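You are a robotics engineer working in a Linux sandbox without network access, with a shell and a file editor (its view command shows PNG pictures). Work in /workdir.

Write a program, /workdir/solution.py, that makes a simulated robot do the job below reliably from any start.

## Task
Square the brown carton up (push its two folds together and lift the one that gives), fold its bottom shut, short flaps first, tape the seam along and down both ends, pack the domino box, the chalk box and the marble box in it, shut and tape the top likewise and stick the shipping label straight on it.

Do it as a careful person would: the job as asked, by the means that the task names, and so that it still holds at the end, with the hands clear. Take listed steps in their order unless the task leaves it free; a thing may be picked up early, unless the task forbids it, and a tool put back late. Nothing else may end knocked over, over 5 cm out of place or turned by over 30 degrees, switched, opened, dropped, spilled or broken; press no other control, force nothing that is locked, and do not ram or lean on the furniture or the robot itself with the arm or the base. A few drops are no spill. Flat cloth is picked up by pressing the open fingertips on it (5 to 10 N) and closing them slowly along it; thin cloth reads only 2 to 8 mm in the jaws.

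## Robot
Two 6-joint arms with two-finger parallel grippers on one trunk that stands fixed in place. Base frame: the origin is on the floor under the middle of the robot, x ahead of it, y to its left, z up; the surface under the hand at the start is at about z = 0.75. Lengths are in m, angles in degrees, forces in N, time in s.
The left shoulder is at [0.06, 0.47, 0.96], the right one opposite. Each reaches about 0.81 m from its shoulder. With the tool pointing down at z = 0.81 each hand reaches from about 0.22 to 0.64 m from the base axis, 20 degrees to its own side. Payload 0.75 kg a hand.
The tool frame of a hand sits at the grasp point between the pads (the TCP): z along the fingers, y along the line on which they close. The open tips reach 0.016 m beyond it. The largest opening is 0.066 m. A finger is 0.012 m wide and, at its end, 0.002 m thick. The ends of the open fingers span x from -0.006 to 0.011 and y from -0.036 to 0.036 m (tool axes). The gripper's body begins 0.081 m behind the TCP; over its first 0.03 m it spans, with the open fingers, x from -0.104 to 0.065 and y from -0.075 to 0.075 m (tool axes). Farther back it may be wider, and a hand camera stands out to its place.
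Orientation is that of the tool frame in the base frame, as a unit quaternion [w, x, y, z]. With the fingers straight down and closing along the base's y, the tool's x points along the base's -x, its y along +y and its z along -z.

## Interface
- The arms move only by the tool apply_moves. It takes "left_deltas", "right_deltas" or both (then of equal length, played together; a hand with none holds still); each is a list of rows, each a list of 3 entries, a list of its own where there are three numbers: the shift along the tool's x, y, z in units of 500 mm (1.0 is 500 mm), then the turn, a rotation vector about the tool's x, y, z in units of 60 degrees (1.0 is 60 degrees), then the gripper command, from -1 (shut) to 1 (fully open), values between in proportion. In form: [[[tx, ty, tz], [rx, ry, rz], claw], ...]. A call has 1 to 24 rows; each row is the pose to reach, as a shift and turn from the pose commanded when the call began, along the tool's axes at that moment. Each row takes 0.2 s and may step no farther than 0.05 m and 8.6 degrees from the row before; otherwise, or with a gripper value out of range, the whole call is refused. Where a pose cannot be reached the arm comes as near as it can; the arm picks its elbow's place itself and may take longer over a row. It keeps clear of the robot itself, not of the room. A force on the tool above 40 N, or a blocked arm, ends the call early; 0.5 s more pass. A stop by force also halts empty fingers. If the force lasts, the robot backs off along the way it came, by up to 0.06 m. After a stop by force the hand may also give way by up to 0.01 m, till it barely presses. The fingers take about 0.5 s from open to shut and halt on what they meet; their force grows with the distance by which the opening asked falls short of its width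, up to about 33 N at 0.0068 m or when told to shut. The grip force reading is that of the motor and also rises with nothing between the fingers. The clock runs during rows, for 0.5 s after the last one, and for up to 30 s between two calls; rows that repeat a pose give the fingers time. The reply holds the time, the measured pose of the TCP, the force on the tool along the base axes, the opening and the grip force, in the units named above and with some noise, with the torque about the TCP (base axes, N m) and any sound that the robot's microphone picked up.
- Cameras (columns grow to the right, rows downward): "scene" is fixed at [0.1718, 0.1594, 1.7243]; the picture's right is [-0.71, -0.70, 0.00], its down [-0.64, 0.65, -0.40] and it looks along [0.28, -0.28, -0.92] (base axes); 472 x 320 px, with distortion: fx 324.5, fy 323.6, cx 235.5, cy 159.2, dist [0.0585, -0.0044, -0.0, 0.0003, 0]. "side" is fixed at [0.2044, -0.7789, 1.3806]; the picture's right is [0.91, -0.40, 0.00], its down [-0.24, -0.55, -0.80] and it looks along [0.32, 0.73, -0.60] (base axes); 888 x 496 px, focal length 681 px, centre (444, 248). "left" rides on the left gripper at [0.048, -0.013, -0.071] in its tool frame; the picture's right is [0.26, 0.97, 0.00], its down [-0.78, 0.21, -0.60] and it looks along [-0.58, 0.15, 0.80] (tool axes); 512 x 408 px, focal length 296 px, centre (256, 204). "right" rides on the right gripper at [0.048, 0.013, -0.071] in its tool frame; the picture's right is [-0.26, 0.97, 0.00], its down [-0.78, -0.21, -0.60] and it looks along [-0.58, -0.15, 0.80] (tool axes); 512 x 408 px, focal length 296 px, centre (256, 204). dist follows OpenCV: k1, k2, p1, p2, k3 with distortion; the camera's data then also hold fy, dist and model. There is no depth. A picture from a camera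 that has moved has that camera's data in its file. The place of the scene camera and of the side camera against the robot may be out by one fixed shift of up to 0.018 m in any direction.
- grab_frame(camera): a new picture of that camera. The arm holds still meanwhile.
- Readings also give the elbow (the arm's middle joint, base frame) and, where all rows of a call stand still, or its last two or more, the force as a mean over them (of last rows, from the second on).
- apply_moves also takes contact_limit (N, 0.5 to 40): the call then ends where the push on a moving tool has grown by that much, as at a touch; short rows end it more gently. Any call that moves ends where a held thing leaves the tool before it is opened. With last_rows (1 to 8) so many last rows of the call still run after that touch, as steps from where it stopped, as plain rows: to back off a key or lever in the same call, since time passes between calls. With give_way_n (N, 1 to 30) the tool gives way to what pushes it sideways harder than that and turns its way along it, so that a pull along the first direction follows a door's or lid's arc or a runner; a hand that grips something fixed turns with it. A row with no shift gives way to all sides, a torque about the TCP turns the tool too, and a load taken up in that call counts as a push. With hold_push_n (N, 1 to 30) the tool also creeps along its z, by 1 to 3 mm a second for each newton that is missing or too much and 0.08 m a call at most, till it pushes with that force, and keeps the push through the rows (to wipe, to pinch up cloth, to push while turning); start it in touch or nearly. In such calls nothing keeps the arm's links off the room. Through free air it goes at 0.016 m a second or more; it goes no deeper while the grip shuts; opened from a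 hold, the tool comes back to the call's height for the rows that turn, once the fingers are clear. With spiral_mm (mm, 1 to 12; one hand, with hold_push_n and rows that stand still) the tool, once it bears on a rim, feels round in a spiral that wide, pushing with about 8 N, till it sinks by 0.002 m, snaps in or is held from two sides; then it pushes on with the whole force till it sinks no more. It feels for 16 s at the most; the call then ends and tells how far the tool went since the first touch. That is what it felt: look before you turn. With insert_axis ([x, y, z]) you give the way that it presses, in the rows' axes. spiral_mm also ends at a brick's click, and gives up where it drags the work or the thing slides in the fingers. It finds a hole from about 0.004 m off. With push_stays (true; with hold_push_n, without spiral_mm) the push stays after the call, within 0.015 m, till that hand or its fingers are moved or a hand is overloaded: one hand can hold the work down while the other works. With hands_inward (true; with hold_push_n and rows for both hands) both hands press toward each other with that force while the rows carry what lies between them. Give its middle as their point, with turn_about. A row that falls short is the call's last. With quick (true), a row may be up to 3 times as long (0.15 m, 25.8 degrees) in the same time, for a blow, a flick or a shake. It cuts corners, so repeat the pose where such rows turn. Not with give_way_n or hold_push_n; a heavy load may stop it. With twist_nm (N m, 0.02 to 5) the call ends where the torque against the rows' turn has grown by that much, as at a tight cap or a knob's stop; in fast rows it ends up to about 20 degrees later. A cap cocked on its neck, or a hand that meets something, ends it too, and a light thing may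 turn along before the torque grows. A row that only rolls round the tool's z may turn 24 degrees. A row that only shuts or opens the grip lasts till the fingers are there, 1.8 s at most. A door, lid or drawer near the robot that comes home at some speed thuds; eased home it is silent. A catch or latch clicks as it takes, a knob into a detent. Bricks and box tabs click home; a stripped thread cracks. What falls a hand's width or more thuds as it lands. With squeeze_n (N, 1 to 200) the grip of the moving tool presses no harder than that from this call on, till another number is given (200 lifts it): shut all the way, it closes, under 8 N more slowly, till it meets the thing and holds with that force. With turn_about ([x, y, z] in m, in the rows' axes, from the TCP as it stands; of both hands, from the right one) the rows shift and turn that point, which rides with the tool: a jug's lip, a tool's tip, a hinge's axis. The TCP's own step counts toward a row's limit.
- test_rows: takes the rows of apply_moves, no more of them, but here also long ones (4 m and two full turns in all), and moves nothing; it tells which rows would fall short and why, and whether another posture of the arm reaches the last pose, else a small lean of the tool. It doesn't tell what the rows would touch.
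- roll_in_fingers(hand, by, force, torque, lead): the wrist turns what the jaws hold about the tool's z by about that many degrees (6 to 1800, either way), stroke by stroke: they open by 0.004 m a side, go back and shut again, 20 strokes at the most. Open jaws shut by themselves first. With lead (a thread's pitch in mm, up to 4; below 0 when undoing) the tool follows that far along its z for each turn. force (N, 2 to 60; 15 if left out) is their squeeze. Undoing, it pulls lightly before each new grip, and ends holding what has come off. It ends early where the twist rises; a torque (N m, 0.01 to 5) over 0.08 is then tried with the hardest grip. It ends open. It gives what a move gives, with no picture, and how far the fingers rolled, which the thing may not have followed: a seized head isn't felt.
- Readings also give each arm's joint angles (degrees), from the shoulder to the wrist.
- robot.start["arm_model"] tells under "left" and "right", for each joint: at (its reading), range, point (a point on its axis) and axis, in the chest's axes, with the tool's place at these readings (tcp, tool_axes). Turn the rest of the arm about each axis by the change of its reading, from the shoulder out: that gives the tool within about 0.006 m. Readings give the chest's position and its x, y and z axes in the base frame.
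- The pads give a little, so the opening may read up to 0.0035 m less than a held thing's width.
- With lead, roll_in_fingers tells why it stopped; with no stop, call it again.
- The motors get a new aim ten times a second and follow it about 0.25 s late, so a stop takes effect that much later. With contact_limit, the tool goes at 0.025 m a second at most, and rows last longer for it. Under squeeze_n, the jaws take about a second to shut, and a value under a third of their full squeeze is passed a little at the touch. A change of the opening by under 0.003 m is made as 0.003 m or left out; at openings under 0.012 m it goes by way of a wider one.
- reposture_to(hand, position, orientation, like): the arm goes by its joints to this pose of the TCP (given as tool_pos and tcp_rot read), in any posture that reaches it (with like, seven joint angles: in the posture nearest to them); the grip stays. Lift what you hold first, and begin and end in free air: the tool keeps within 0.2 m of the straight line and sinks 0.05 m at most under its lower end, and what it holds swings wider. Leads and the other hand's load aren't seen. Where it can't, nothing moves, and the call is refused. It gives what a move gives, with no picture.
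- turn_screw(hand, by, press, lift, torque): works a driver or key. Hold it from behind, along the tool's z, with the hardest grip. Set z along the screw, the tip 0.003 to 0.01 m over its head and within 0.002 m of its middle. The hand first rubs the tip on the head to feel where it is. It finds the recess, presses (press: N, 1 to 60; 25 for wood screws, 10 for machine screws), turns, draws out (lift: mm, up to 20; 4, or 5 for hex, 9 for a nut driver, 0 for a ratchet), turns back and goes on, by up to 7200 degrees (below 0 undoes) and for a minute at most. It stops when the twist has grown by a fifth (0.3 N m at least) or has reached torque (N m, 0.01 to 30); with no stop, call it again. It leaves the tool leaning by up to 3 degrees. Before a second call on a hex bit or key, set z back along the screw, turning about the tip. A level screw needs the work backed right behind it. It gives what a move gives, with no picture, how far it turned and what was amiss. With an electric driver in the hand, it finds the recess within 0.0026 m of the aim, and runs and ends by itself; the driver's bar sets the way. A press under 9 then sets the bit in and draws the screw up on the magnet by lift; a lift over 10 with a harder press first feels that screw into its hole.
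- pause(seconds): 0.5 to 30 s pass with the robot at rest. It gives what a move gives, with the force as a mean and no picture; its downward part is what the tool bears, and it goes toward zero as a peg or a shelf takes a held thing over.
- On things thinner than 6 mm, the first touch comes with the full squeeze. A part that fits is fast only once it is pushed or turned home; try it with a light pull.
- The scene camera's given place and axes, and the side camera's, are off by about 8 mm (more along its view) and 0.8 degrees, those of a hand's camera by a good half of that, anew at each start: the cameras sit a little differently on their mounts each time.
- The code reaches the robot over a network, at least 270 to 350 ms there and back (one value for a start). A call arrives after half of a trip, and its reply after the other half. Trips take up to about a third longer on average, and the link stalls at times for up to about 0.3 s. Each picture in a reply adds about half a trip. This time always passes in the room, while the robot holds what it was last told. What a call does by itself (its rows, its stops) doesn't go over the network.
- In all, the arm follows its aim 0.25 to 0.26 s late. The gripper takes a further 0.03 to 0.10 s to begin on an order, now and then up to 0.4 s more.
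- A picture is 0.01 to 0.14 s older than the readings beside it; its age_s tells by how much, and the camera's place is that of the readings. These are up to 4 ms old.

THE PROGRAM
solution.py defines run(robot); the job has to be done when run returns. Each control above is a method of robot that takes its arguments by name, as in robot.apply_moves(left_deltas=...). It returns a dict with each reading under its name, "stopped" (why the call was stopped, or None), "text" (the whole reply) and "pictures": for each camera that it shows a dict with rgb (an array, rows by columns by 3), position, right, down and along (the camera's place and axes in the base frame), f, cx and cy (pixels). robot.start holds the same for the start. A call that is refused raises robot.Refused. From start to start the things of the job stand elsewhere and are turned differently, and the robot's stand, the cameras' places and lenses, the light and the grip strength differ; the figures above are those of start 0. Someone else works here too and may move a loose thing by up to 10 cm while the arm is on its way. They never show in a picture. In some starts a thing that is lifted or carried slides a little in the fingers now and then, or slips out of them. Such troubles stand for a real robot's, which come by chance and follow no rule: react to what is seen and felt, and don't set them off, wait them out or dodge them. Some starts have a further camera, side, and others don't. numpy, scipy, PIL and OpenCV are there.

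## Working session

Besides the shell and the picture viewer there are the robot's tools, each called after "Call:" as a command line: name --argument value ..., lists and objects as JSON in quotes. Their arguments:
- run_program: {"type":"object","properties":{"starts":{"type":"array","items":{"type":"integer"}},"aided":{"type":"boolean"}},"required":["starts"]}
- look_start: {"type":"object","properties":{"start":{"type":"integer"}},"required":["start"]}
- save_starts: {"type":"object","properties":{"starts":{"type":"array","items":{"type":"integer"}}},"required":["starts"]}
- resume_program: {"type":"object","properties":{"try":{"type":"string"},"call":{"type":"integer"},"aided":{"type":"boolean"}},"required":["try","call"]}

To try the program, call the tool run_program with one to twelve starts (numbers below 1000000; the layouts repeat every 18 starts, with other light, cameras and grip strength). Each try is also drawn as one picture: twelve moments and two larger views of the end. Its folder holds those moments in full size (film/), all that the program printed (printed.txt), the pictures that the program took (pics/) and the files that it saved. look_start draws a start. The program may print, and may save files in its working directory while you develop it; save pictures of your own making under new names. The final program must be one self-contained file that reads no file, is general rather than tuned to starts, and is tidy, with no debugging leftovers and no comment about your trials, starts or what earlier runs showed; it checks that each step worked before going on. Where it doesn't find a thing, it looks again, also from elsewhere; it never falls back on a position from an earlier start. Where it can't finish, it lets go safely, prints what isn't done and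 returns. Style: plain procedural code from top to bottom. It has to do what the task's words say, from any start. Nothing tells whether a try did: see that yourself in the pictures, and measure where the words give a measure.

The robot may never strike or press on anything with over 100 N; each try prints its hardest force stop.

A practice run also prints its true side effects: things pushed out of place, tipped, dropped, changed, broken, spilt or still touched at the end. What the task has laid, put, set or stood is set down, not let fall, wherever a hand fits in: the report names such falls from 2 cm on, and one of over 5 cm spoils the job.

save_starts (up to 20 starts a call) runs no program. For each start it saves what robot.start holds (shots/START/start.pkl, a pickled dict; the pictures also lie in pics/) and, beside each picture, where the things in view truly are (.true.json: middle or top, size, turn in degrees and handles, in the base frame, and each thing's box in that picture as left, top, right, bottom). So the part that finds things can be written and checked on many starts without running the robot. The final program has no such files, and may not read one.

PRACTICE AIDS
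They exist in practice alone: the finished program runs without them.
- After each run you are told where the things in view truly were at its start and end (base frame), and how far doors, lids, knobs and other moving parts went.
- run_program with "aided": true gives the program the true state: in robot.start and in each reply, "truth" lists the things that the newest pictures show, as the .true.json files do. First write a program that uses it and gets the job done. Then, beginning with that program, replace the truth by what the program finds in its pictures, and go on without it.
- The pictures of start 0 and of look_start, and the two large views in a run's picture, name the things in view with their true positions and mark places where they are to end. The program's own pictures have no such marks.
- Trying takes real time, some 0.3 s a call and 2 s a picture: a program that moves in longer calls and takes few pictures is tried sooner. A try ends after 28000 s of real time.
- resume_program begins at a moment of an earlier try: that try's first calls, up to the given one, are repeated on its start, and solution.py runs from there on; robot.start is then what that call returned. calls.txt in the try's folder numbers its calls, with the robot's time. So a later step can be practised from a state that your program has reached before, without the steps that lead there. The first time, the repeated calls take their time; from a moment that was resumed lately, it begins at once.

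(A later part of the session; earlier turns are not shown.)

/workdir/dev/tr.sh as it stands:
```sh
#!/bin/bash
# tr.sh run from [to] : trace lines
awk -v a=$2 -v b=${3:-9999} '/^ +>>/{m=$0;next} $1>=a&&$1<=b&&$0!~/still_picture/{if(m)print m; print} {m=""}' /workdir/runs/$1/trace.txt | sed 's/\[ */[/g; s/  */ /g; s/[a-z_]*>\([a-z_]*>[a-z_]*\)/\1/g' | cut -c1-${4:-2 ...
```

```bash
cd /workdir && grep -n "S\['roller'\]" src/*.py dev/*.py | cut -c1-200; grep -n "move_exactly" src/*.py | cut -c1-160; cat > dev/final.sh <<'E'
#!/bin/bash
cd /workdir; cat $(ls src/[a-z]*.py) | grep -v "^ *S\['roller'\] = " > solution.py; python -m py_compile solution.py; wc -l solution.py
E
bash dev/final.sh; cat src/j_tape.py
```

```text
src/j_tape.py:78:    S['roller'] = line[np.argmax(score)], score.max()
dev/e56.py:35:logged('see_roller',lambda r:'%s %s'%(np.round(S['roller'],3),gtext()))
dev/e73.py:35:logged('see_roller',lambda r:'%s %s'%(np.round(S['roller'],3),gtext()))
dev/full.py:35:logged('see_roller',lambda r:'%s %s'%(np.round(S['roller'],3),gtext()))
dev/mocks.py:30:def see_roller(): S['roller']=(0,0)
src/a_base.py:329:def move_exactly(step=0.004, **goals):
2364 solution.py


# ---------------------------------------------------------------- taping

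GRIP = np.array([-0.083, -0.0255, 0.022])       # where the lying gun is gripped
NOSE = np.array([0.104, -0.067, 0])             # the corner on which it is tipped up
GUN_MIDDLE = np.array([-0.01, -0.017, 0.029])
GUN_WAY = np.array([(-10, -12, 115, 90, 55, 130), (-5, -12, 115, 90, 20, 90), (0, -12, 90, 45, 16, 45), (0, -12, 74, 0, 16, 0),
                    (0, -12, 106, 0, -16, 0), (0, -12, 95, -85, -40, 88.0)])        # turns the wrist over, the gun on edge
GUN_LEAN = 8        # the hand leans on the handle so that its camera sees the handle's end
ROLL_FACE = np.array([0.0015, 0.003, 0.052])
GUN_EDGES = np.concatenate([        # what that camera sees of the held gun: the roll, the handle, its foot and the plate
    ring_edges(ROLL_FACE, 0.0556, 16, 165, 230), ring_edges(ROLL_FACE, 0.0392, 8, 165, 230),
    ring_edges((0.0017, 0.0029, 0.048), 0.0382, 7, 165, 225),
    line_edges((-0.0604, -0.0147, 0.0185), (-0.063, -0.0126, 0.0368), (-0.0692, -0.0138, 0.0407), (-0.1095, -0.0149, 0.0422), piece=0.005),
    line_edges((-0.1095, -0.0149, 0.0422), (-0.186, -0.0146, 0.042), piece=0.01),
    line_edges((-0.095, -0.0352, 0.03), (-0.178, -0.0353, 0.031), piece=0.01),
    line_edges((-0.191, -0.018, 0.0422), (-0.191, -0.033, 0.0418), piece=0.004),
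    line_edges((-0.0575, -0.0138, 0.013), (-0.0575, -0.035, 0.013), piece=0.005),
    line_edges((-0.035, -0.0419, 0.0045), (-0.076, -0.0378, 0.0043), piece=0.005)])
END, TOP = LONG + CARD + 0.012, HIGH + 0.014       # the roller's middle on an end wall and on the top


def gun_axes(tilt, t):
    """The axes of the upright gun whose nose points down and by `tilt` toward t, the way that it tapes."""
    return axes_zx(np.cross(Z, t), t * sind(tilt) - Z * cosd(tilt))


def gun_in_hand(x):
    """The gun's place in the right hand when its handle is shifted by x[:3] and turned by x[3:] in the jaws."""
    R = turn(x[3:]) @ np.diag([1.0, -1, -1])
    return x[:3] - R @ GRIP, R


def hold_gun(x):
    """Note how the gun sits in the right hand."""
    p, R = gun_in_hand(x)
    S['right'].update(seat=x, held=(p, R), point=p + R @ ROLLER, load=p + SHAPES['gun'][0][::3, 0] @ R.T)


def amber(shot):
    """How well each pixel agrees with the tape's colour, which is deeper than the card's."""
    return coloured(shot, WOOD) * (cv2.cvtColor(shot['rgb'], cv2.COLOR_RGB2HSV)[..., 1] > 100)


def see_gun():
    """See how far the hanging gun has slid and swung in the jaws since it was last seen."""
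    def model(x, edges=GUN_EDGES):
        at, axes = gun_in_hand(x)
        return moved((edges, []), p + R @ at, R @ axes)

    def off_colour(x):
        radii = np.repeat((0.046, 0.053, 0.059, 0.066), 16)
        pixels = project(shot, model(x, ROLL_FACE + radii[:, None] * ([heading(a) for a in range(165, 229, 4)] * 4))[0])
        return np.abs(sample(tape, pixels)[:, 0] - (radii < 0.0556)) @ sample(free_view(shot), pixels)[:, 0]

    check(gap('right') > 0.015, 'the gun has slipped out of the hand')
    shot = dict(still_picture('right'), masks=[])
    p, R = shot['tool']
    tape = amber(shot)
    fits = [refine([shot], model, S['right']['seat'] + (slide, 0, deep, -1.5, -swung, 0), (0.0004, 0.0001, 0.0003, 0.2, 0.3, 0.15),
                   blurs=(4, 2.5, 1.6, 1)) for slide, deep, swung in product((-0.003, 0.003, 0.009), (-0.003, 0.001), (-1, 2, 5, 8))]
    x = max(fits, key=lambda fit: fit[2] - 1.5 * off_colour(fit[0]))[0]
    hold_gun(np.array([x[0] + 0.002, 0, x[2] + 0.002, 0, x[4], 0]))
    S['right']['shut'] = gap('right')


def see_roller():
    """See from the left hand, which holds the seam, how far the tape on the gun's roller is to one side. Make up for that."""
    (_, t, w), (p, R), shot = seam(), pose('right'), still_picture('left')
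    line = np.arange(-90, 91) / 1000
    pixels = project(shot, p + R @ S['right']['point'] + t * 0.012 + line[:, None, None] * w + np.outer(np.arange(0, 0.021, 0.004), Z))
    seen = sample(free_view(dict(shot, masks=shot['masks'][:2])), pixels)
    profile = ((sample(amber(shot), pixels) - 0.4) * seen).mean((1, 2))
    score = np.correlate(profile, np.r_[-np.ones(12), np.full(49, 0.5), -np.ones(12)], 'same') - 30 * np.abs(line)
    if score.max() > 8:
        hold_gun(S['right']['seat'] + np.r_[R.T @ w * line[np.argmax(score)], 0, 0, 0])
    S['roller'] = line[np.argmax(score)], score.max()


def with_gun(spot, point, axes):
    """The right hand's pose that brings a spot of the gun to a point."""
    p, R = S['right']['held']
    return (*placed(point, axes @ R.T, p + R @ spot), -1.0)


def tipping(x, roll, swing):
    """The right hand's poses from the gun lying at x to the gun in the air. It is too heavy to be lifted level."""
    flat, t = about_z(x[YAW]), heading(x[YAW] + 180 - swing)
    first, last, nose = flat @ turn(X * roll), gun_axes(-62, t), x[:3] + flat @ NOSE
    poses = [with_gun(GRIP, x[:3] + flat @ GRIP, first)]
    for _, axes in between((nose, first), (nose, last), 16):
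        poses.append(with_gun(NOSE, nose + Z * 0.01 * np.sqrt(1 - axes[2, 2] ** 2), axes))
    return poses + between(poses[-1], with_gun(NOSE, nose + Z * 0.15, gun_axes(-72, t)), 6)


def take_gun():
    """Pick the gun up and bring it over the table's far side. Gives where it lay and how it was taken."""
    def poses_of(option):
        poses = tipping(S['things']['gun'], *option)
        return [backed(poses[0], 0.1, 0.05)] + poses[::2]

    gripped = np.r_[np.zeros(4), GUN_LEAN, 0]
    options = [(abs(roll) / 20 + abs(swing - 30) / 60, (roll, swing)) for roll in (0, 6, 11) for swing in (0, 15, 30, 45, 60)]
    lay = []
    for _ in range(4):
        S['right']['held'] = gun_in_hand(gripped)
        option = reach_for('gun', 'right', lambda: options, poses_of)
        move(right=poses_of(option)[0])
        x = S['things'].pop('gun')
        poses = tipping(x, *option)
        lay.append((x, option))
        move(right=(*poses[0][:2], claw(0.05)), step=0.02, hold=1)
        set_grip('right', -1, hold=4, squeeze_n=200)
        hold_gun(gripped)
        S['right']['squeeze'] = max(S['read']['right_grasp_force'], 15)
        if 0.015 < gap('right') < 0.028 and carry('right', poses[1:17]):
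            S['right']['weight'] = Z * 4.5, S['right']['held'][1] @ (GUN_MIDDLE - GRIP)
            if carry('right', poses[17:]):
                way = [S['right']['aim'], *(GUN_WAY if S['right']['aim'][4] > 0 else GUN_WAY[-1:])]
                swing_joints('right', way[1:])
                return (*lay[0], way)
        empty('right')
        set_grip('right', claw(0.05))
        move(right=backed(aim('right'), 0.08, 0.05))
        S['things']['gun'] = x
        find('gun')
    raise Failed('the gun cannot be picked up')


def put_gun_back(x, option, way):
    swing_joints('right', way[::-1])
    poses = tipping(x, *option)[::-1]
    follow(right=poses[:7])
    empty('right')
    follow(right=poses[7:], hold=1)
    set_grip('right', claw(0.05), hold=3)
    S['things']['gun'] = x
    move(right=backed(poses[-1], 0.1, 0.05))


def rolling(near, up, tilt, push=0 * Z):
    """The right hand's pose with the gun's roller at this place from the carton's middle.

    A push across the gun prises the jaws apart and swings it to the left, and a trailing gun hangs to the right;
    the hand makes up for all that."""
    middle, t, w = seam()
    roller, (lift, bearing) = middle + t * near + w * (S['aside'] + 0.003 * (-50 < tilt < -20)) + Z * up, S['right']['weight']
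    p, R, grip = with_gun(ROLLER, roller, gun_axes(tilt, t))
    strain = (np.cross(roller - p, push) + np.cross(R @ bearing, lift)) @ w / S['right']['squeeze']
    twist = np.sign(strain) * np.interp(abs(strain), (0.02, 0.028, 0.035, 0.058), (0, 3, 8, 25))
    return p - w * 0.0003 * max(twist, 0), turn(w * twist) @ R, grip, push


def roll_to(near, up, tilt, push, step):
    """Roll to a place. The jaws' opening tells how far the gun has twisted in them; if that keeps the roller off, roll on."""
    middle, t, w = seam()
    target, way = rolling(near, up, tilt, push), unit(np.cross(w, push))
    for _ in range(3):
        move(right=target, step=step, hold=1)
        p, R = pose('right')
        twist = 3500 * (gap('right') - S['right']['shut']) * np.sign(push @ (t - Z / 2))
        miss = (middle + t * near + Z * up - p - turn(-w * twist) @ R @ S['right']['point']) @ way
        if abs(miss) < 0.017:
            return
        target = (target[0] + way * np.clip(0.7 * miss, -0.03, 0.03), *target[1:])


def roll_tape(first, last, push):
    """Roll between two places with a growing push, and again harder till tape is heard to come off. Gives the last push."""
    for harder in (1, 1.22, 1.45):
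        roll_to(*first, push * harder, 0.004)
        S['heard'] = ''
        roll_to(*last, push * harder * 1.16, 0.006)
        if 'rip' in S['heard'].rpartition('snap')[2]:
            return push * harder * 1.16
    return None


def end_push():
    """The roller's push on the far end: enough for the tape to take, and little enough for the jaws."""
    return seam()[1] * np.clip(0.19 * S['right']['squeeze'], 4, 4.8)


def start_tape():
    """Roll the tape up the far end and lead it over the corner. It takes only on the seam's line; False if it does not."""
    swing_joints('right', [inverse('right', *rolling(-END + 0.04, 0.13, 10)[:2], near=GUN_WAY[-1])])
    for _ in range(2):
        see_gun()
        move(right=rolling(-END + 0.04, TOP + 0.04, 14), hold=1)
        see_roller()
        move(right=rolling(-END - 0.022, TOP + 0.03, 14), step=0.02)
        move(right=rolling(-END - 0.014, -0.006, 14), step=0.02, hold=1)
        push = roll_tape((-END, -0.006, 14), (-END, 0.034, 14), end_push())
        if push is not None:
            move(right=rolling(-END, TOP - 0.014, 14, push * 1.04), step=0.006)
            move(right=rolling(-END - 0.004, TOP + 0.022, 14), step=0.008, hold=1)
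            see_gun()
            move(right=rolling(-END, TOP + 0.024, 8), step=0.008)
            move(right=rolling(-END + 0.032, TOP + 0.016, -10), step=0.012, hold=1)
            see_roller()
            move(right=rolling(-END + 0.032, TOP + 0.012, -10), step=0.004)
            move(right=rolling(-END + 0.032, TOP, -10, -Z * 7.5), step=0.004, hold=1)
            longer = pose('right')[0][2] - aim('right')[0][2]
            hold_gun(S['right']['seat'] + np.eye(6)[0] * longer * (longer > 0.007))
            return True
        move(right=rolling(-END - 0.02, TOP + 0.05, 14), step=0.008)
    return False


def cut_tape():
    """Lead the tape round the near corner, roll down that end and tip the gun till its blade cuts."""
    roll_to(END, TOP, -40, S['right']['push'], 0.005)
    move(right=rolling(END + 0.008, TOP + 0.004, -43), step=0.008)
    move(right=rolling(END + 0.018, TOP, -54), step=0.012)
    move(right=rolling(END + 0.014, TOP - 0.036, -54), step=0.008, hold=1)
    push = roll_tape((END, TOP - 0.035, -54), (END, -0.008, -54), -end_push())
    S['heard'] = ''
    for tilt in (-48, -42, -36, -30, -24):
        if push is not None and 'snap' not in S['heard']:
            move(right=rolling(END, -0.008, tilt, push * 0.9), step=0.008, hold=1)
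    move(right=rolling(END + 0.04, 0, -30), step=0.008, hold=1)
    move(right=rolling(END + 0.02, 0.12, -25))


def lay_tape():
    """Roll the tape up the far end, along the seam and down the near end. The left hand lets go once the tape holds."""
    _, t, w = seam()
    if not start_tape() or roll_tape((-END + 0.032, TOP, -10), (-0.025, TOP, -18), -Z * 7.5) is None:
        return shift('right', Z * 0.1)
    lift_off('left', Z * 0.05 + w * 0.06 + t * 0.02)
    try:
        press('left', [pressing(0, 0.06, R) for R in from_left((9, 20, 32, -5), (49, 57))])
    except Failed:
        shift('right', Z * 0.1)
    else:
        roll_tape((-0.025, TOP, -18), (END - 0.028, TOP, -35), -Z * 7.5)
        cut_tape()
    lift_off('left', Z * 0.1 + w * 0.1)
    park('left')


def tape_shown(shots, points, normal):
    """How much deeper the colour is at points of the seam's line, on both its sides, than on the card beside them."""
    spots = points[:, None, None] + np.outer((-0.052, -0.044, -0.007, 0.007, 0.044, 0.052), seam()[2])[:, None]
    best = np.full(len(points), -np.inf)
    for shot in shots:
        level, pixels = np.log(cv2.blur(shot['rgb'], (3, 3)).astype(np.float32) + 10), project(shot, spots[:, :, 0])
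        depth = sample(level[..., 0] - level[..., 2], pixels)[..., 0]
        seen = sample(free_view(shot), pixels).min((1, 2)) * (unit(shot['p'] - points.mean(0)) @ normal > 0.25)
        best = np.maximum(best, np.where(seen > 0, depth[:, 2:4].min(1) - np.median(depth[:, [0, 1, 4, 5]], 1), -np.inf))
    return best


def taped():
    """Whether the tape lies on all of the seam and down both ends."""
    shots = see_carton()
    middle, t, w = seam()
    shown = []
    for hand, out in (('left', t), ('right', -t)):
        points = middle + out * (LONG + CARD) + np.outer((0.022, 0.03, 0.038), Z)
        shots.append(look(hand, np.vstack([points - w * 0.06, points + w * 0.06]), 0.25, 50, out))
        shown.append(tape_shown(shots, points, out))
    shown.append(tape_shown(shots, middle + Z * (HIGH + 0.002) + np.outer(np.linspace(-0.1, 0.1, 21), t), Z))
    return (np.concatenate(shown) > 0.12).all()


def tape_seam():
    """Tape the seam of the flaps that the left hand holds down, and again where the tape does not show all along."""
    for S['aside'] in (0, 0, -0.005, 0.005):
        if not S['left']['push'].any():
            hold_seam()
        see_carton(['right'])
        taken = take_gun()
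        try:
            lay_tape()
        finally:
            put_gun_back(*taken)
        if not S['left']['push'].any() and taped():
            return
    raise Failed('the tape does not lie along all of the seam')


def close_end():
    """Fold the carton's upper end shut and tape it."""
    fold_short_flaps()
    fold_long_flaps()
    tape_seam()
```

Call:
run_program --starts '[66]'

```text
start 66: the program ran to its end; ended at 1344 s after 604 calls; force stops 0; side effects: none; picture: runs/108_start66/film.png
truly, at the start (base frame, m): brown carton middle [0.424, -0.092, 0.752], turned -88.0 degrees; domino box middle [0.375, 0.133, 0.773], turned -85.0 degrees; brown carton inside top [0.38, -0.093, 0.828], turned -88.0 degrees; chalk box middle [0.468, 0.121, 0.77], turned -78.0 degrees; marble box middle [0.457, 0.231, 0.778], turned -74.0 degrees; shipping label middle [0.588, 0.164, 0.831], turned -82.0 degrees; brown carton front bottom flap middle [0.336, -0.095, 0.752], turned to 0.0 degrees (shut 90.0, open 0.0); brown carton left bottom flap middle [0.338, -0.06, 0.758], turned to 0.0 degrees (shut 90.0, open 0.0); brown carton back bottom flap middle [0.342, -0.245, 0.761], turned to 0.0 degrees (shut 90.0, open 0.0); brown carton left wall middle [0.423, -0.057, 0.758], turned to 2.0 degrees (shut 90.0, open 0.0); brown carton back wall middle [0.43, -0.241, 0.761], turned to 178.0 degrees (shut 90.0, open 0.0); brown carton right bottom flap middle [0.347, -0.28, 0.754], turned to -0.0 degrees (shut 90.0, open 0.0); brown carton right wall middle [0.432, -0.277, 0.754], turned to 2.0 degrees (shut 90.0, open 0.0); brown carton left top flap middle [0.508, -0.053, 0.758], turned to 0.0 degrees (shut 90.0, open 0.0); brown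 carton front top flap middle [0.513, -0.088, 0.752], turned to 0.0 degrees (shut 90.0, open 0.0); brown carton back top flap middle [0.519, -0.238, 0.761], turned to 0.0 degrees (shut 90.0, open 0.0)
truly, at the end (base frame, m): brown carton middle [0.424, -0.085, 0.802], turned -22.0 degrees; domino box middle [0.368, -0.145, 0.774], turned -21.0 degrees; brown carton inside top [0.395, -0.156, 0.758], turned -22.0 degrees; chalk box middle [0.366, -0.142, 0.805], turned -22.0 degrees; marble box middle [0.466, -0.184, 0.78], turned -112.0 degrees; shipping label middle [0.404, -0.127, 0.855], turned -111.0 degrees; brown carton back top flap middle [0.379, -0.191, 0.853], turned to 90.2 degrees (shut 90.0, open 0.0); brown carton back wall middle [0.365, -0.227, 0.802], turned to 89.3 degrees (shut 90.0, open 0.0); brown carton left top flap middle [0.326, -0.129, 0.849], turned to 89.9 degrees (shut 90.0, open 0.0); brown carton right top flap middle [0.463, -0.182, 0.849], turned to 89.9 degrees (shut 90.0, open 0.0); brown carton front top flap middle [0.41, -0.12, 0.853], turned to 90.2 degrees (shut 90.0, open 0.0); brown carton left wall middle [0.29, -0.115, 0.802], turned to 90.7 degrees (shut 90.0, open 0.0); brown carton back bottom flap middle [0.379, -0.191, 0.752], turned to 90.0 degrees (shut 90.0, open 0.0); red tape gun middle [0.469, -0.525, 0.785], turned 10.0 degrees; brown carton right wall middle [0.498, -0.197, 0.802], turned to 90.7 degrees (shut 90.0, open 0.0); brown carton left bottom flap middle [0.326, -0.129, 0.755], turned to 89.7 degrees (shut 90.0, open 0.0)
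truly, parts that move: brown carton front bottom flap turns from 90 (shut) to 0 (open) degrees: 0 at the start, 0 to 90.3 on the way, 90 at the end; brown carton left bottom flap turns from 90 (shut) to 0 (open) degrees: 0 at the start, 0 to 104.8 on the way, 89.7 at the end; brown carton back bottom flap turns from 90 (shut) to 0 (open) degrees: 0 at the start, -3.2 to 90.3 on the way, 90 at the end; brown carton left wall turns from 90 (shut) to 0 (open) degrees: 2 at the start, 2 to 135 on the way, 90.7 at the end; brown carton back wall turns from 90 (shut) to 0 (open) degrees: 178 at the start, 45 to 178 on the way, 89.3 at the end; brown carton right bottom flap turns from 90 (shut) to 0 (open) degrees: -0 at the start, -0 to 111.3 on the way, 89.7 at the end; brown carton right wall turns from 90 (shut) to 0 (open) degrees: 2 at the start, 2 to 135 on the way, 90.7 at the end; brown carton left top flap turns from 90 (shut) to 0 (open) degrees: 0 at the start, 0 to 104.6 on the way, 89.9 at the end
The carton is packed, taped and labelled.
```

```bash
cd /workdir; bash dev/tr.sh 107_start71 20 73 230; cat runs/107_start71/log.txt | cut -c1-250
```

```text
20 t=26 g>survey>calibrate | C[345 -271 756] y-83.0 up[0 0 90] th2 
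23 t=30 g>survey>calibrate L [403 339 946] e[0 0 1] F[0 -1 3] g66.0 R [442 -248 967] e[-3 -2 -1] F[-8 -4 -2] g66.0 | C[345 -271 756] y-83.0 up[0 0 90] th2 
24 t=32 g>survey>calibrate | C[345 -271 756] y-83.0 up[0 0 90] th2 
27 t=37 g>survey>calibrate L [406 122 980] e[0 0 -2] F[-8 5 -3] g66.0 R [424 -183 1037] e[0 1 -2] F[-9 -6 -4] g66.0 | C[345 -271 756] y-83.0 up[0 0 90] th2 
28 t=39 g>survey>calibrate | C[345 -271 756] y-83.0 up[0 0 90] th2 
31 t=45 g>survey>calibrate L [442 295 1007] e[1 0 3] F[7 -3 0] g66.0 R [443 -295 943] e[1 -1 1] F[8 -1 -4] g66.0 | C[345 -271 756] y-83.0 up[0 0 90] th2 
32 t=46 g>survey>calibrate | C[345 -271 756] y-83.0 up[0 0 90] th2 
35 t=50 g>survey>calibrate L [256 229 1007] e[0 0 1] F[3 -6 0] g66.0 R [367 -418 953] e[-1 0 1] F[7 -2 -1] g66.0 | C[345 -271 756] y-83.0 up[0 0 90] th2 
36 t=51 g>survey>calibrate | C[345 -271 756] y-83.0 up[0 0 90] th2 
39 t=76 g>square_upg>open_cartong>slide_flatcome_to_folds>travel L [295 76 839] e[-2 1 0] F[-3 4 1] g0.0 | C[345 -271 756] y-83.0 up[0 0 90] th2 
40 t=80 g>square_upg>open_cartong>slide_flatcome_to_folds>travel R [345 -319 840] e[0 0 1] F[-5 -3 2] g29.9 | C[345 -271 756] y-83.0 up[0 0 90] th2 
45 t=86 g>square_upg>open_cartong>slide_flatcome_to_folds>gstill_there>see_cartonlook>travel L [242 22 1026] e[-1 3 -1] F[1 0 -3] g66.0 | C[345 -271 756] y-83.0 up[0 0 90] th2 
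48 t=92 g>square_upg>open_cartong>slide_flatcome_to_folds>gstill_there>see_cartonlook>travel R [242 -265 1011] e[1 -1 -2] F[4 3 2] g66.0 | C[345 -271 756] y-83.0 up[0 0 90] th2 
51 t=99 g>square_upg>open_cartong>slide_flatcome_to_folds>gstill_there>see_cartonlook>travel R [194 -260 927] e[73 -137 -5] F[2 0 2] g66.0 | C[345 -271 756] y-83.0 up[0 0 90] th2 
52 t=105 g>square_upg>open_cartong>slide_flatcome_to_folds>gstill_there>see_cartonlook>travel R [122 -123 933] e[1 1 1] F[0 1 3] g66.0 | C[345 -271 756] y-83.0 up[0 0 90] th2 
55 t=111 g>square_upg>open_cartong>slide_flatcome_to_folds>travel L [287 144 840] e[-1 -2 1] F[4 -5 -2] g0.0 | C[345 -271 756] y-83.0 up[0 0 90] th2 
56 t=116 g>square_upg>open_cartong>slide_flatcome_to_folds>travel R [238 -204 871] e[-74 49 32] F[-1 -6 2] g29.9 | C[345 -271 756] y-83.0 up[0 0 90] th2 
57 t=122 g>square_upg>open_cartong>slide_flatcome_to_folds>travel R [313 -252 841] e[1 1 1] F[-4 -4 1] g29.9 | C[345 -271 756] y-83.0 up[0 0 90] th2 
62 t=128 g>square_upg>open_cartong>slide_flat>come_to_folds L [294 142 784] e[-3 -2 3] F[-7 5 9] g0.0 R [314 -254 783] e[2 1 1] F[1 1 2] g29.9 | C[345 -271 756] y-83.0 up[0 0 90] th2 
63 t=130 g>square_upg>open_cartong>slide_flat>come_to_folds L [293 139 773] e[-4 -5 5] F[-10 2 15] g0.0 R [315 -254 778] e[3 1 9] F[-5 -3 31] g30.9 | C[345 -271 756] y-83.0 up[0 0 90] th2 
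64 t=132 g>square_upg>open_cartong>slide_flat L [293 139 773] e[-4 -5 4] F[-10 2 16] g0.0 R [316 -236 779] e[5 0 6] F[-2 -10 12] g29.9 | C[347 -254 756] y-83.2 up[0 0 90] th2 
65 t=134 g>square_upg>open_cartong>slide_flat L [297 139 776] e[0 -5 3] F[0 -1 -3] g0.0 R [311 -229 784] e[0 7 3] F[1 0 -5] g29.9 | C[343 -250 756] y-83.3 up[0 0 90] th2 
66 t=139 g>square_upg>open_cartong>slide_flat>sweep L [375 80 782] e[0 -9 9] F[-6 8 5] g0.0 R [377 -282 784] e[2 9 3] F[-5 -4 2] g29.9 | C[343 -250 756] y-83.3 up[0 0 90] th2 
67 t=140 g>square_upg>open_cartong>slide_flat>leave_folds L [376 91 776] e[1 -1 1] F[3 -4 -1] g0.0 R [376 -293 782] e[1 1 -1] F[4 2 -3] g29.9 | C[343 -250 756] y-83.3 up[0 0 90] th2 
68 t=142 g>square_upg>open_cartong>slide_flat>leave_folds L [376 101 781] e[1 -1 2] F[5 -7 -2] g0.0 R [377 -303 789] e[2 1 1] F[5 5 -4] g29.9 | C[343 -250 756] y-83.3 up[0 0 90] th2 
69 t=143 g>square_upg>open_cartong>slide_flat>leave_folds L [375 113 838] e[0 3 -1] F[0 0 -4] g0.0 R [375 -311 848] e[0 1 0] F[-1 0 -5] g29.9 | C[343 -250 756] y-83.3 up[0 0 90] th2 
70 t=147 let_go>lift_off L [376 111 899] e[1 1 0] F[0 0 -4] g0.0 | C[343 -250 756] y-83.3 up[0 0 90] th2 
71 t=150 park>travel L [278 367 1006] e[0 -1 0] F[4 -2 0] g0.0 | C[343 -250 756] y-83.3 up[0 0 90] th2 
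72 t=153 let_go>lift_off R [375 -312 907] e[0 0 -1] F[-1 0 -5] g29.9 | C[343 -250 756] y-83.3 up[0 0 90] th2 
73 t=156 park>travel R [279 -368 1006] e[1 0 0] F[4 2 1] g29.9 | C[343 -250 756] y-83.3 up[0 0 90] th2 
38 survey [ 322 -116  756] [96  0 90  2  0  0  0  0] C[ 345 -271  756] y-83.0 up[ 0  0 90] th2 
54 still_there carton
69 slide_flat [ 0.395 -0.106  0.756 90.   ] [ 395 -100  756] [90  0 90  2  0  0  0  0] C[ 343 -250  756] y-83.3 up[ 0  0 90] th2 
```

View /workdir/runs/107_start71/film.png

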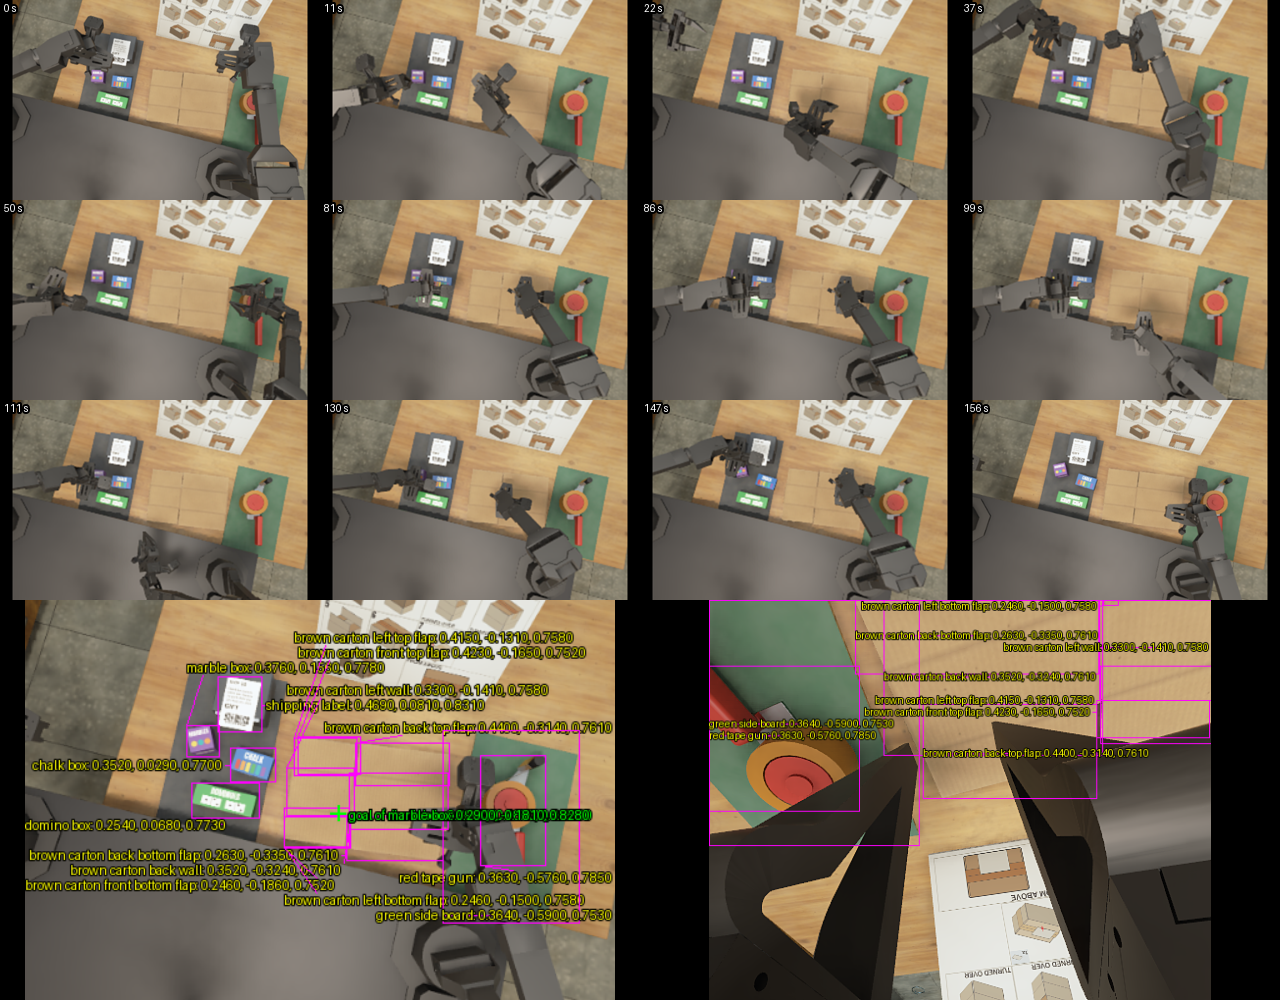

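```bash
cd /workdir && cat src/f_look.py src/k_pack.py
```

```text
# ---------------------------------------------------------------- looking

def look(hand, points, far=0.3, lean=30, side=None):
    """A picture of points from about `far`, `lean` degrees from straight above them, if given toward `side`."""
    other, boxes, middle = body(OTHER[hand], joints(OTHER[hand])), room(), points.mean(0)
    mount_p, mount_R = S[hand]['mount']
    options = []
    for slant in range(0, 81, 16):
        for azimuth in range(0, 360 if slant else 1, 30):
            way = heading(azimuth) * sind(slant) + Z * cosd(slant)
            sight = np.linspace(middle + way * 0.1, middle + way * far, 8)
            price = ((slant - lean) / 30) ** 2 + (0 if side is None else 2 * (1 - heading(azimuth) @ side))
            price += 3 * (apart((sight, np.zeros(8)), other) < 0.05) + 3 * (clearance((sight, 0), boxes) < 0.01)
            for roll, scale in product(range(0, 360, 30), (1, 0.8)):
                view = dict(S[hand]['view'], p=middle + way * far * scale, R=axes_zy(-way, heading(roll)) @ turn(X * -9))
                target = (*placed(view['p'], view['R'] @ mount_R.T, mount_p), 1.0)
                q = inverse(hand, *target[:2], near=S[hand]['aim'], margin=8)
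                if q is not None and apart(body(hand, q, 1.0), other) > 0.05:
                    missed = 1 - sample(view['free'], project(view, points)).mean()
                    options.append((price + 6 * missed + 2 * (1 - scale) + 0.1 * effort(q, S[hand]['aim']), target))
    _, way = choose(hand, options, lambda target: [target], boxes, 0.04)
    travel(hand, way[0], 1.0)
    return still_picture(hand)


def points_of(name):
    return shape_at(name)[0][:, 0]


def still_picture(hand):
    """A picture once the arm has come to rest."""
    call('pause', seconds=0.5)
    return picture(hand)


def nearer_hand(points):
    return 'left' if points[:, 1].mean() > -0.05 else 'right'


def find(name, shots=()):
    """Look for a box, the label or the gun: where it was last seen, wherever pictures hint at it, and all over the table."""
    def closer(x):
        points = model_of(name)(x)[0][:, 0]
        views = [look(nearer_hand(points), points, 0.33, 10), look(nearer_hand(points), points, 0.28, 25)]
        shots.extend(views)
        return locate(name, views)

    side, shots, tried = 1 - 2 * (name == 'gun'), list(shots), []
    if name in S['things']:
        shots.append(look(nearer_hand(points_of(name)), points_of(name), 0.33, 10))
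    for sign, (x, y) in product((side, -side), ((0.45, 0.35), (0.42, 0.08), (0.6, 0.12), (0.3, 0.3), (0.45, 0.6), (0.6, 0.35))):
        hint, strength, _ = likeliest(name, shots)
        if strength > 1.2 and all(norm(hint[:2] - other[:2]) > 0.02 for other in tried):
            tried.append(hint)
            if closer(hint):
                return
        points = np.array([[x, sign * y, S['table'] + 0.04]])
        shots.append(look(nearer_hand(points), points, 0.33, 10))
    raise Failed(f'the {name} was not found')


def find_large(name, shots, guess, yaws, steps, bare=0.0):
    """Find the flat carton or the stand by their edges, with more pictures if need be."""
    model = model_of(name)
    for hand in (*HANDS, None):
        places = edge_places(best_shots(shots, model(guess), 5), model, guess, yaws, 0.18, 5, bare)
        x, strength, total = best_fit(name, shots, places, steps)
        if strength > 0.8 and total > 150:
            S['things'][name] = x
            return
        if hand:
            shots = shots + [look(hand, model(guess)[0][::4, 0], 0.4)]
    raise Failed(f'the {name} was not found')


def survey():
    """Calibrate the arms and find all things of the job, and the bare part of the table."""
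    shots = calibrate()
    S['table'] += float(np.median([S['things'][name][2] - BOARD - S['table'] for name in TOPS if locate(name, shots)] or [0]))
    find_large('stand', shots, np.array([0.7, -0.15, S['table'], 0]), (-8, 0, 8), [0.001, 0.001, 0, 0.4])
    bare = (colour_map(shots, WOOD, S['table']) > 0.4) & (CELLS[..., 0] > S['things']['stand'][0] - TABLE_BEFORE_STAND)
    S['bare'] = cv2.distanceTransform(cv2.morphologyEx(bare.astype(np.uint8), cv2.MORPH_CLOSE, np.ones((3, 3))), cv2.DIST_L2, 3) * CELL
    find_large('carton', shots, np.r_[0.42, -0.18, S['table'] + 0.006, 90, 0, 90, 2, np.zeros(8)], range(48, 136, 6),
               [0.001, 0.001, 0, 0.3] + [0] * 11, 0.085)
    for name in TOPS:
        if name not in S['things']:
            find(name, shots)


def flap_angle(shots, x, k, angles):
    """The angle at which one flap of the carton agrees best with the pictures; in doubt the expected one."""
    steps, scores = [slopes(shot, 1.6) for shot in shots], []
    for angle in angles:
        blocks = moved((np.zeros(3), carton_blocks(np.r_[x[:k], angle, x[k + 1:]])), x[:3], carton_axes(x))[1]
        shape = block_edges(blocks[k - NEAR + 4]), blocks
        found = [edge_strength(shot, step, project(shot, shape[0][in_sight(shot, shape)])) for shot, step in zip(shots, steps)]
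        scores.append(sum((strength - 0.6 * seen).sum() for strength, seen in found))
    return angles[int(np.argmax(scores - 14 * ramp(np.abs(angles - x[k]), 3, 24)))]


def see_carton(hands=HANDS, flaps=(), shear=False, guesses=()):
    """Look at the carton and correct its place, the angles of the given flaps and, if asked, that of its walls."""
    model, x = model_of('carton'), S['things']['carton']
    points, hands = points_of('carton')[::6], [hand for hand in hands if idle(hand)]
    steps = np.r_[0.001, 0.001, 0.0004, 0.4, 0, 0, 0.6 * shear, [1.0 * (k in flaps) for k in range(NEAR, NEAR + 8)]]
    shots = [look(hand, points, 0.4, 32, unit([-0.3, -SIDE[hand], 0])) for hand in hands]
    if x[TILT] > 45:
        shots.append(look(hands[-1], points, 0.36, 60, -X))
    for side in (-X, None, None):
        places = [x, *guesses] + [place for guess in (x, *guesses) for place in edge_places(
            shots, model, guess, guess[YAW] + np.arange(-18, 19, 6), 0.12, 3 if guess is x else 1)]
        found = best_fit('carton', shots, places, steps)[0]
        for k in flaps:
            found[k] = flap_angle(shots, found, k, np.arange(-72, 112, 3))
        found, strength, total = refine(shots, model, found, steps, others_than('carton'), (1.6, 1.2, 0.9))
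        if strength > 0.9 and total > 100:
            S['things']['carton'] = found
            return shots
        shots.append(look(hands[len(shots) % len(hands)], points, 0.42, 10 * len(shots), side))
    raise Failed('the carton was not seen where it should be')


def still_there(name, hands):
    """Check from where the hands are that a thing has not moved, and correct its place. If it has, find it anew."""
    x, model, shots = S['things'][name], model_of(name), [still_picture(hand) for hand in hands]
    steps = np.r_[0.001, 0.001, 0, 0.4, np.zeros(len(x) - 4)]
    found, strength, _ = best_fit(name, shots, [x], steps)
    rival = best_fit(name, shots, edge_places(shots, model, x, x[YAW] + np.arange(-12, 13, 6), 0.1, 3), steps)[1]
    near = norm(found[:2] - x[:2]) < 0.008 and abs(found[YAW] - x[YAW]) < 5
    if near and strength > max(0.5 if name == 'carton' else 1.6, 0.85 * rival):
        S['things'][name] = found
        return True
    if name == 'carton':
        see_carton()
    else:
        find(name)
    return False


def approach(hand, options, poses_of):
    """Take a hand to the first pose of the option that suits its arm best; the earlier ones are preferred."""
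    option, way = choose(hand, [(0.15 * k, option) for k, option in enumerate(options)], poses_of, room('carton'))
    travel(hand, way[0], poses_of(option)[0][2])
    return option


def reach_for(name, hand, options, poses_of):
    """Take a hand to the first pose of the best (cost, option) pair that `options` gives, with the thing in its place."""
    doubt = True
    for tries in range(4):
        before = S['things'][name]
        option, way = choose(hand, options(), poses_of, room(name))
        make_room(hand, way)
        travel(hand, way[0], poses_of(option)[0][2])
        if not doubt or tries == 3 or still_there(name, HANDS if name == 'carton' else [hand]):
            return option
        doubt = norm(S['things'][name][:2] - before[:2]) > 0.006


# ---------------------------------------------------------------- packing

STOWED = {          # how far toward the carton's near end each box goes, on to which height, and how the hand may lean
    'domino box': (0.032, 0.007, (0, 8)), 'chalk box': (0.035, 0.041, (0, 8)), 'marble box': (-0.0735, 0.007, (22, 27, 32))}


def pack_spot():
    """The carton's place for packing: far to the right, which leaves table that both hands reach."""
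    x = upright(True)
    side = x[:3] + np.outer((-0.06, 0, 0.06), X) - Y * (WIDE + 0.01)
    x[1] -= max([far for far in np.arange(0, 0.101, 0.01) if bare_round(side - Y * far).min() > 0.012] or [0])
    x[YAW] = 0
    return x


def flare_flaps():
    """Bend both long flaps outward at once, so that a hand gets down between them."""
    def flaring(hand, angle, option):
        k = LEFT if hand == 'left' else RIGHT
        return on_edge(k, angle, 0.055, *option, (outward(k) * 2 - Z * 4) * ramp(angle, 5, -22))

    chosen = {hand: approach(hand, list(product((20, 35, 5), (48, 56, 64))), lambda option: [
        shifted(flaring(hand, 8, option), Z * 0.045), flaring(hand, 0, option), flaring(hand, -62, option)]) for hand in HANDS}

    def poses_at(angle, up=0.0):
        return {hand: shifted(flaring(hand, angle, chosen[hand]), Z * up) if up else flaring(hand, angle, chosen[hand]) for hand in HANDS}

    move(**poses_at(8, 0.005), step=0.012)
    sweep(poses_at, 5, -62, 4, hold=1)
    sweep(lambda angle: poses_at(angle, 0.002), -62, -25, 6)
    move(**poses_at(-25, 0.05))
    note_flaps(left=-28, right=-28)
    see_carton(flaps=(LEFT, RIGHT))


def grasps(name, leans):
    """Ways to hold a box by its sides: the tool's pose in the box's axes, which may be turned to look alike."""
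    return [(*placed(Z * (ITEMS[name][2] - 0.014), axes_zx(X * sind(lean) - Z * cosd(lean), X * sense), (0.002, 0, TIP)), more)
            for lean, sense, more in product(leans, (-1, 1), range(0, 360, TOPS[name][4]))]


def holding(place, grasp, grip=-1.0, up=0.0):
    """A hand's pose on a box at this place."""
    return place[:3] + about_z(place[YAW]) @ grasp[0] + Z * up, about_z(place[YAW]) @ grasp[1], grip


def box_poses(name, x, grasp, way):
    """A hand's poses from over a box at x down to it, and with it through the places of a way."""
    x, grip = x + [0, 0, 0, grasp[2]], claw(ITEMS[name][1])
    lifted, over = holding(x, grasp, grip, way[0][2] - x[2]), holding(way[0], grasp, grip)
    return [holding(x, grasp, 1.0, 0.07), holding(x, grasp, 1.0), lifted, *between(lifted, over, 3)] + [
        holding(place, grasp, grip) for place in way[1:]]


def stowing(name):
    """The places of a box on its way down into the carton."""
    (near, floor, _), (middle, t, _) = STOWED[name], seam()
    return [np.r_[(middle + t * near * part)[:2], middle[2] - HIGH - 0.002 + up, yaw_of(-t)]
            for part, up in ((0.6, 0.195), (0.6, 0.08), (1, 0.07), (1, floor - 0.001))]


def stowing_cost(name, x):
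    """What speaks against the right hand packing a box that lies at x."""
    boxes = room(name)
    return min(rate('right', box_poses(name, x, grasp, stowing(name))[:4], boxes)[0] for grasp in grasps(name, STOWED[name][2][:1]))


def push_clear(name):
    """Push a box out from where no hand can grip it, with the shut fingertips behind it."""
    def poses_of(option):
        (quarter, far, lean, slant, turned), x, size = option, S['things'][name], ITEMS[name]
        out = heading(x[YAW] + 90 * quarter)
        p, R = placed(x[:3] + Z * (size[2] - 0.014) - out * (size[quarter % 2] / 2 + 0.017),
                      turn(out * slant) @ axes_zy(-out * sind(lean) - Z * cosd(lean), about_z(turned) @ out), (0.0025, 0, TIP))
        return [(p + Z * 0.06, R, -1.0), (p, R, -1.0), (p + out * (far + 0.008), R, -1.0)]

    def options():
        x, boxes = S['things'][name], room(name, 'table')
        for quarter, far in product(range(4), (0.03, 0.055, 0.08, 0.12)):
            way = np.linspace(x, x + np.r_[heading(x[YAW] + 90 * quarter) * far, 0], 5)
            free = [clearance((model_of(name)(place)[0][:, 0], 0), boxes) for place in way]
            if way[-1, 0] > S['things']['stand'][0] - TABLE_BEFORE_STAND + 0.02 and min(free) > min(free[0], 0.008) - 0.002:
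                cost = min(6, *(rate(hand, box_poses(name, way[-1], grasp, way[-1:])[:2], boxes)[0]
                                for hand in HANDS for grasp in grasps(name, (0, 14)))) + 3 * ramp(free[-1], 0.11, 0) + 15 * far
                yield from ((cost + (how[0] + abs(how[1])) / 30, (quarter, far, *how))
                            for how in product((0, 12, 24), (0, 18, -18), range(0, 360, 90)))

    found, boxes = list(options()), room(name)
    hand = min(HANDS, key=lambda hand: min([cost + rate(hand, poses_of(option), boxes)[0] for cost, option in found] or [0]))
    _, behind, away = poses_of(reach_for(name, hand, options, poses_of))
    if move(**{hand: behind}, step=0.01, hold=1) and pose(hand)[0][2] < behind[0][2] + 0.007:
        move(**{hand: away}, step=0.008, hold=1)
        S['things'][name] = S['things'][name] + np.r_[away[0] - behind[0], 0]
    shift(hand, Z * 0.06 - unit(away[0] - behind[0]) * 0.01)
    find(name)


def pick_box(hand, name, leans, ways):
    """Grip a box and take it to the beginning of the best of some (cost, way) pairs. Gives grasp and way if it is held."""
    def poses_of(option):
        return box_poses(name, S['things'][name], *option)

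    options = [(cost + lean / 200, (grasp, way)) for (cost, way), lean in product(ways, leans) for grasp in grasps(name, [lean])]
    before = S['things'][name]
    try:
        option = reach_for(name, hand, lambda: options, poses_of)
    except Failed:
        return push_clear(name) if S['things'][name] is before else None
    above, at, lifted, *_ = poses_of(option)
    move(**{hand: shifted(at, Z * 0.03)})
    move(**{hand: at}, step=0.01, hold=1)
    if pose(hand)[0][2] < at[0][2] + 0.006:
        set_grip(hand, -1, hold=6, squeeze_n=12)
    if not -0.005 < gap(hand) - ITEMS[name][1] < 0.004:
        set_grip(hand, 1.0)
        move(**{hand: above})
        return None
    over = holding(option[1][0], option[0])
    poses = between(aim(hand), (*lifted[:2], -1.0), rows_needed(at, lifted, 0.02))
    if carry(hand, poses + between(poses[-1], over, rows_needed(lifted, over, 0.025))):
        S['things'][name] = option[1][0]
        S[hand]['load'] = (points_of(name) - over[0]) @ over[1]
        return option
    find(name)
    return None


def set_box(hand, name, grasp, way):
    """Lower a held box along a way, let go of it and come back."""
    move(**{hand: holding(way[0], grasp)}, step=0.02)
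    for place in way[1:]:
        move(**{hand: holding(place, grasp)}, step=0.008 + 0.1 * (place[2] - way[-1][2]), hold=1)
    set_grip(hand, claw(ITEMS[name][1] + 0.011), hold=3)
    empty(hand)
    S['things'][name] = way[-1]
    for place in way[-2::-1]:
        move(**{hand: holding(place, grasp, claw(ITEMS[name][1] + 0.011))}, step=0.02)


def hand_over(name):
    """Set a box down with the left hand on bare table where the right one can take it."""
    boxes, places = room(name, 'table'), []
    for x, y, yaw in product(np.arange(0.24, 0.49, 0.015), np.arange(-0.12, 0.09, 0.01), range(-90, 90, 15)):
        place = np.array([x, y, S['table'] - 0.001, yaw])
        points = model_of(name)(place)[0][:, 0]
        if bare_round(points).min() > 0.01 and clearance((points, 0), boxes) > 0.025:
            places.append(place)
    places = np.random.default_rng(0).permutation(places)[:200]
    ways = [(stowing_cost(name, place), [place + [0, 0, LABEL[2] + 0.04, 0], place]) for place in places]
    option = pick_box('left', name, (0, 14, 28), [way for way in ways if way[0] < 2][:50])
    if option:
        set_box('left', name, *option)


def stow(name):
    """Set a box into the carton with the right hand, and see where it has come to lie."""
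    option = pick_box('right', name, STOWED[name][2], [(0, stowing(name))])
    if option:
        before = S['things']['carton']
        see_carton(['left'])
        if norm(S['things']['carton'][:2] - before[:2]) < 0.008:
            S['things']['carton'] = before
        set_box('right', name, option[0], stowing(name))
        still_there('carton', ['right'])
        still_there(name, ['right'])


def in_carton(name):
    middle, t, w = seam()
    off = S['things'][name][:3] - middle
    return abs(off @ t) < LONG and abs(off @ w) < WIDE and off[2] < 0


def pack():
    for name in ITEMS:
        for _ in range(9):
            if in_carton(name):
                break
            if stowing_cost(name, S['things'][name]) < 3:
                stow(name)
            else:
                hand_over(name)
        check(in_carton(name), f'the {name} is not in the carton')
    for name in ITEMS:
        del S['things'][name]
```

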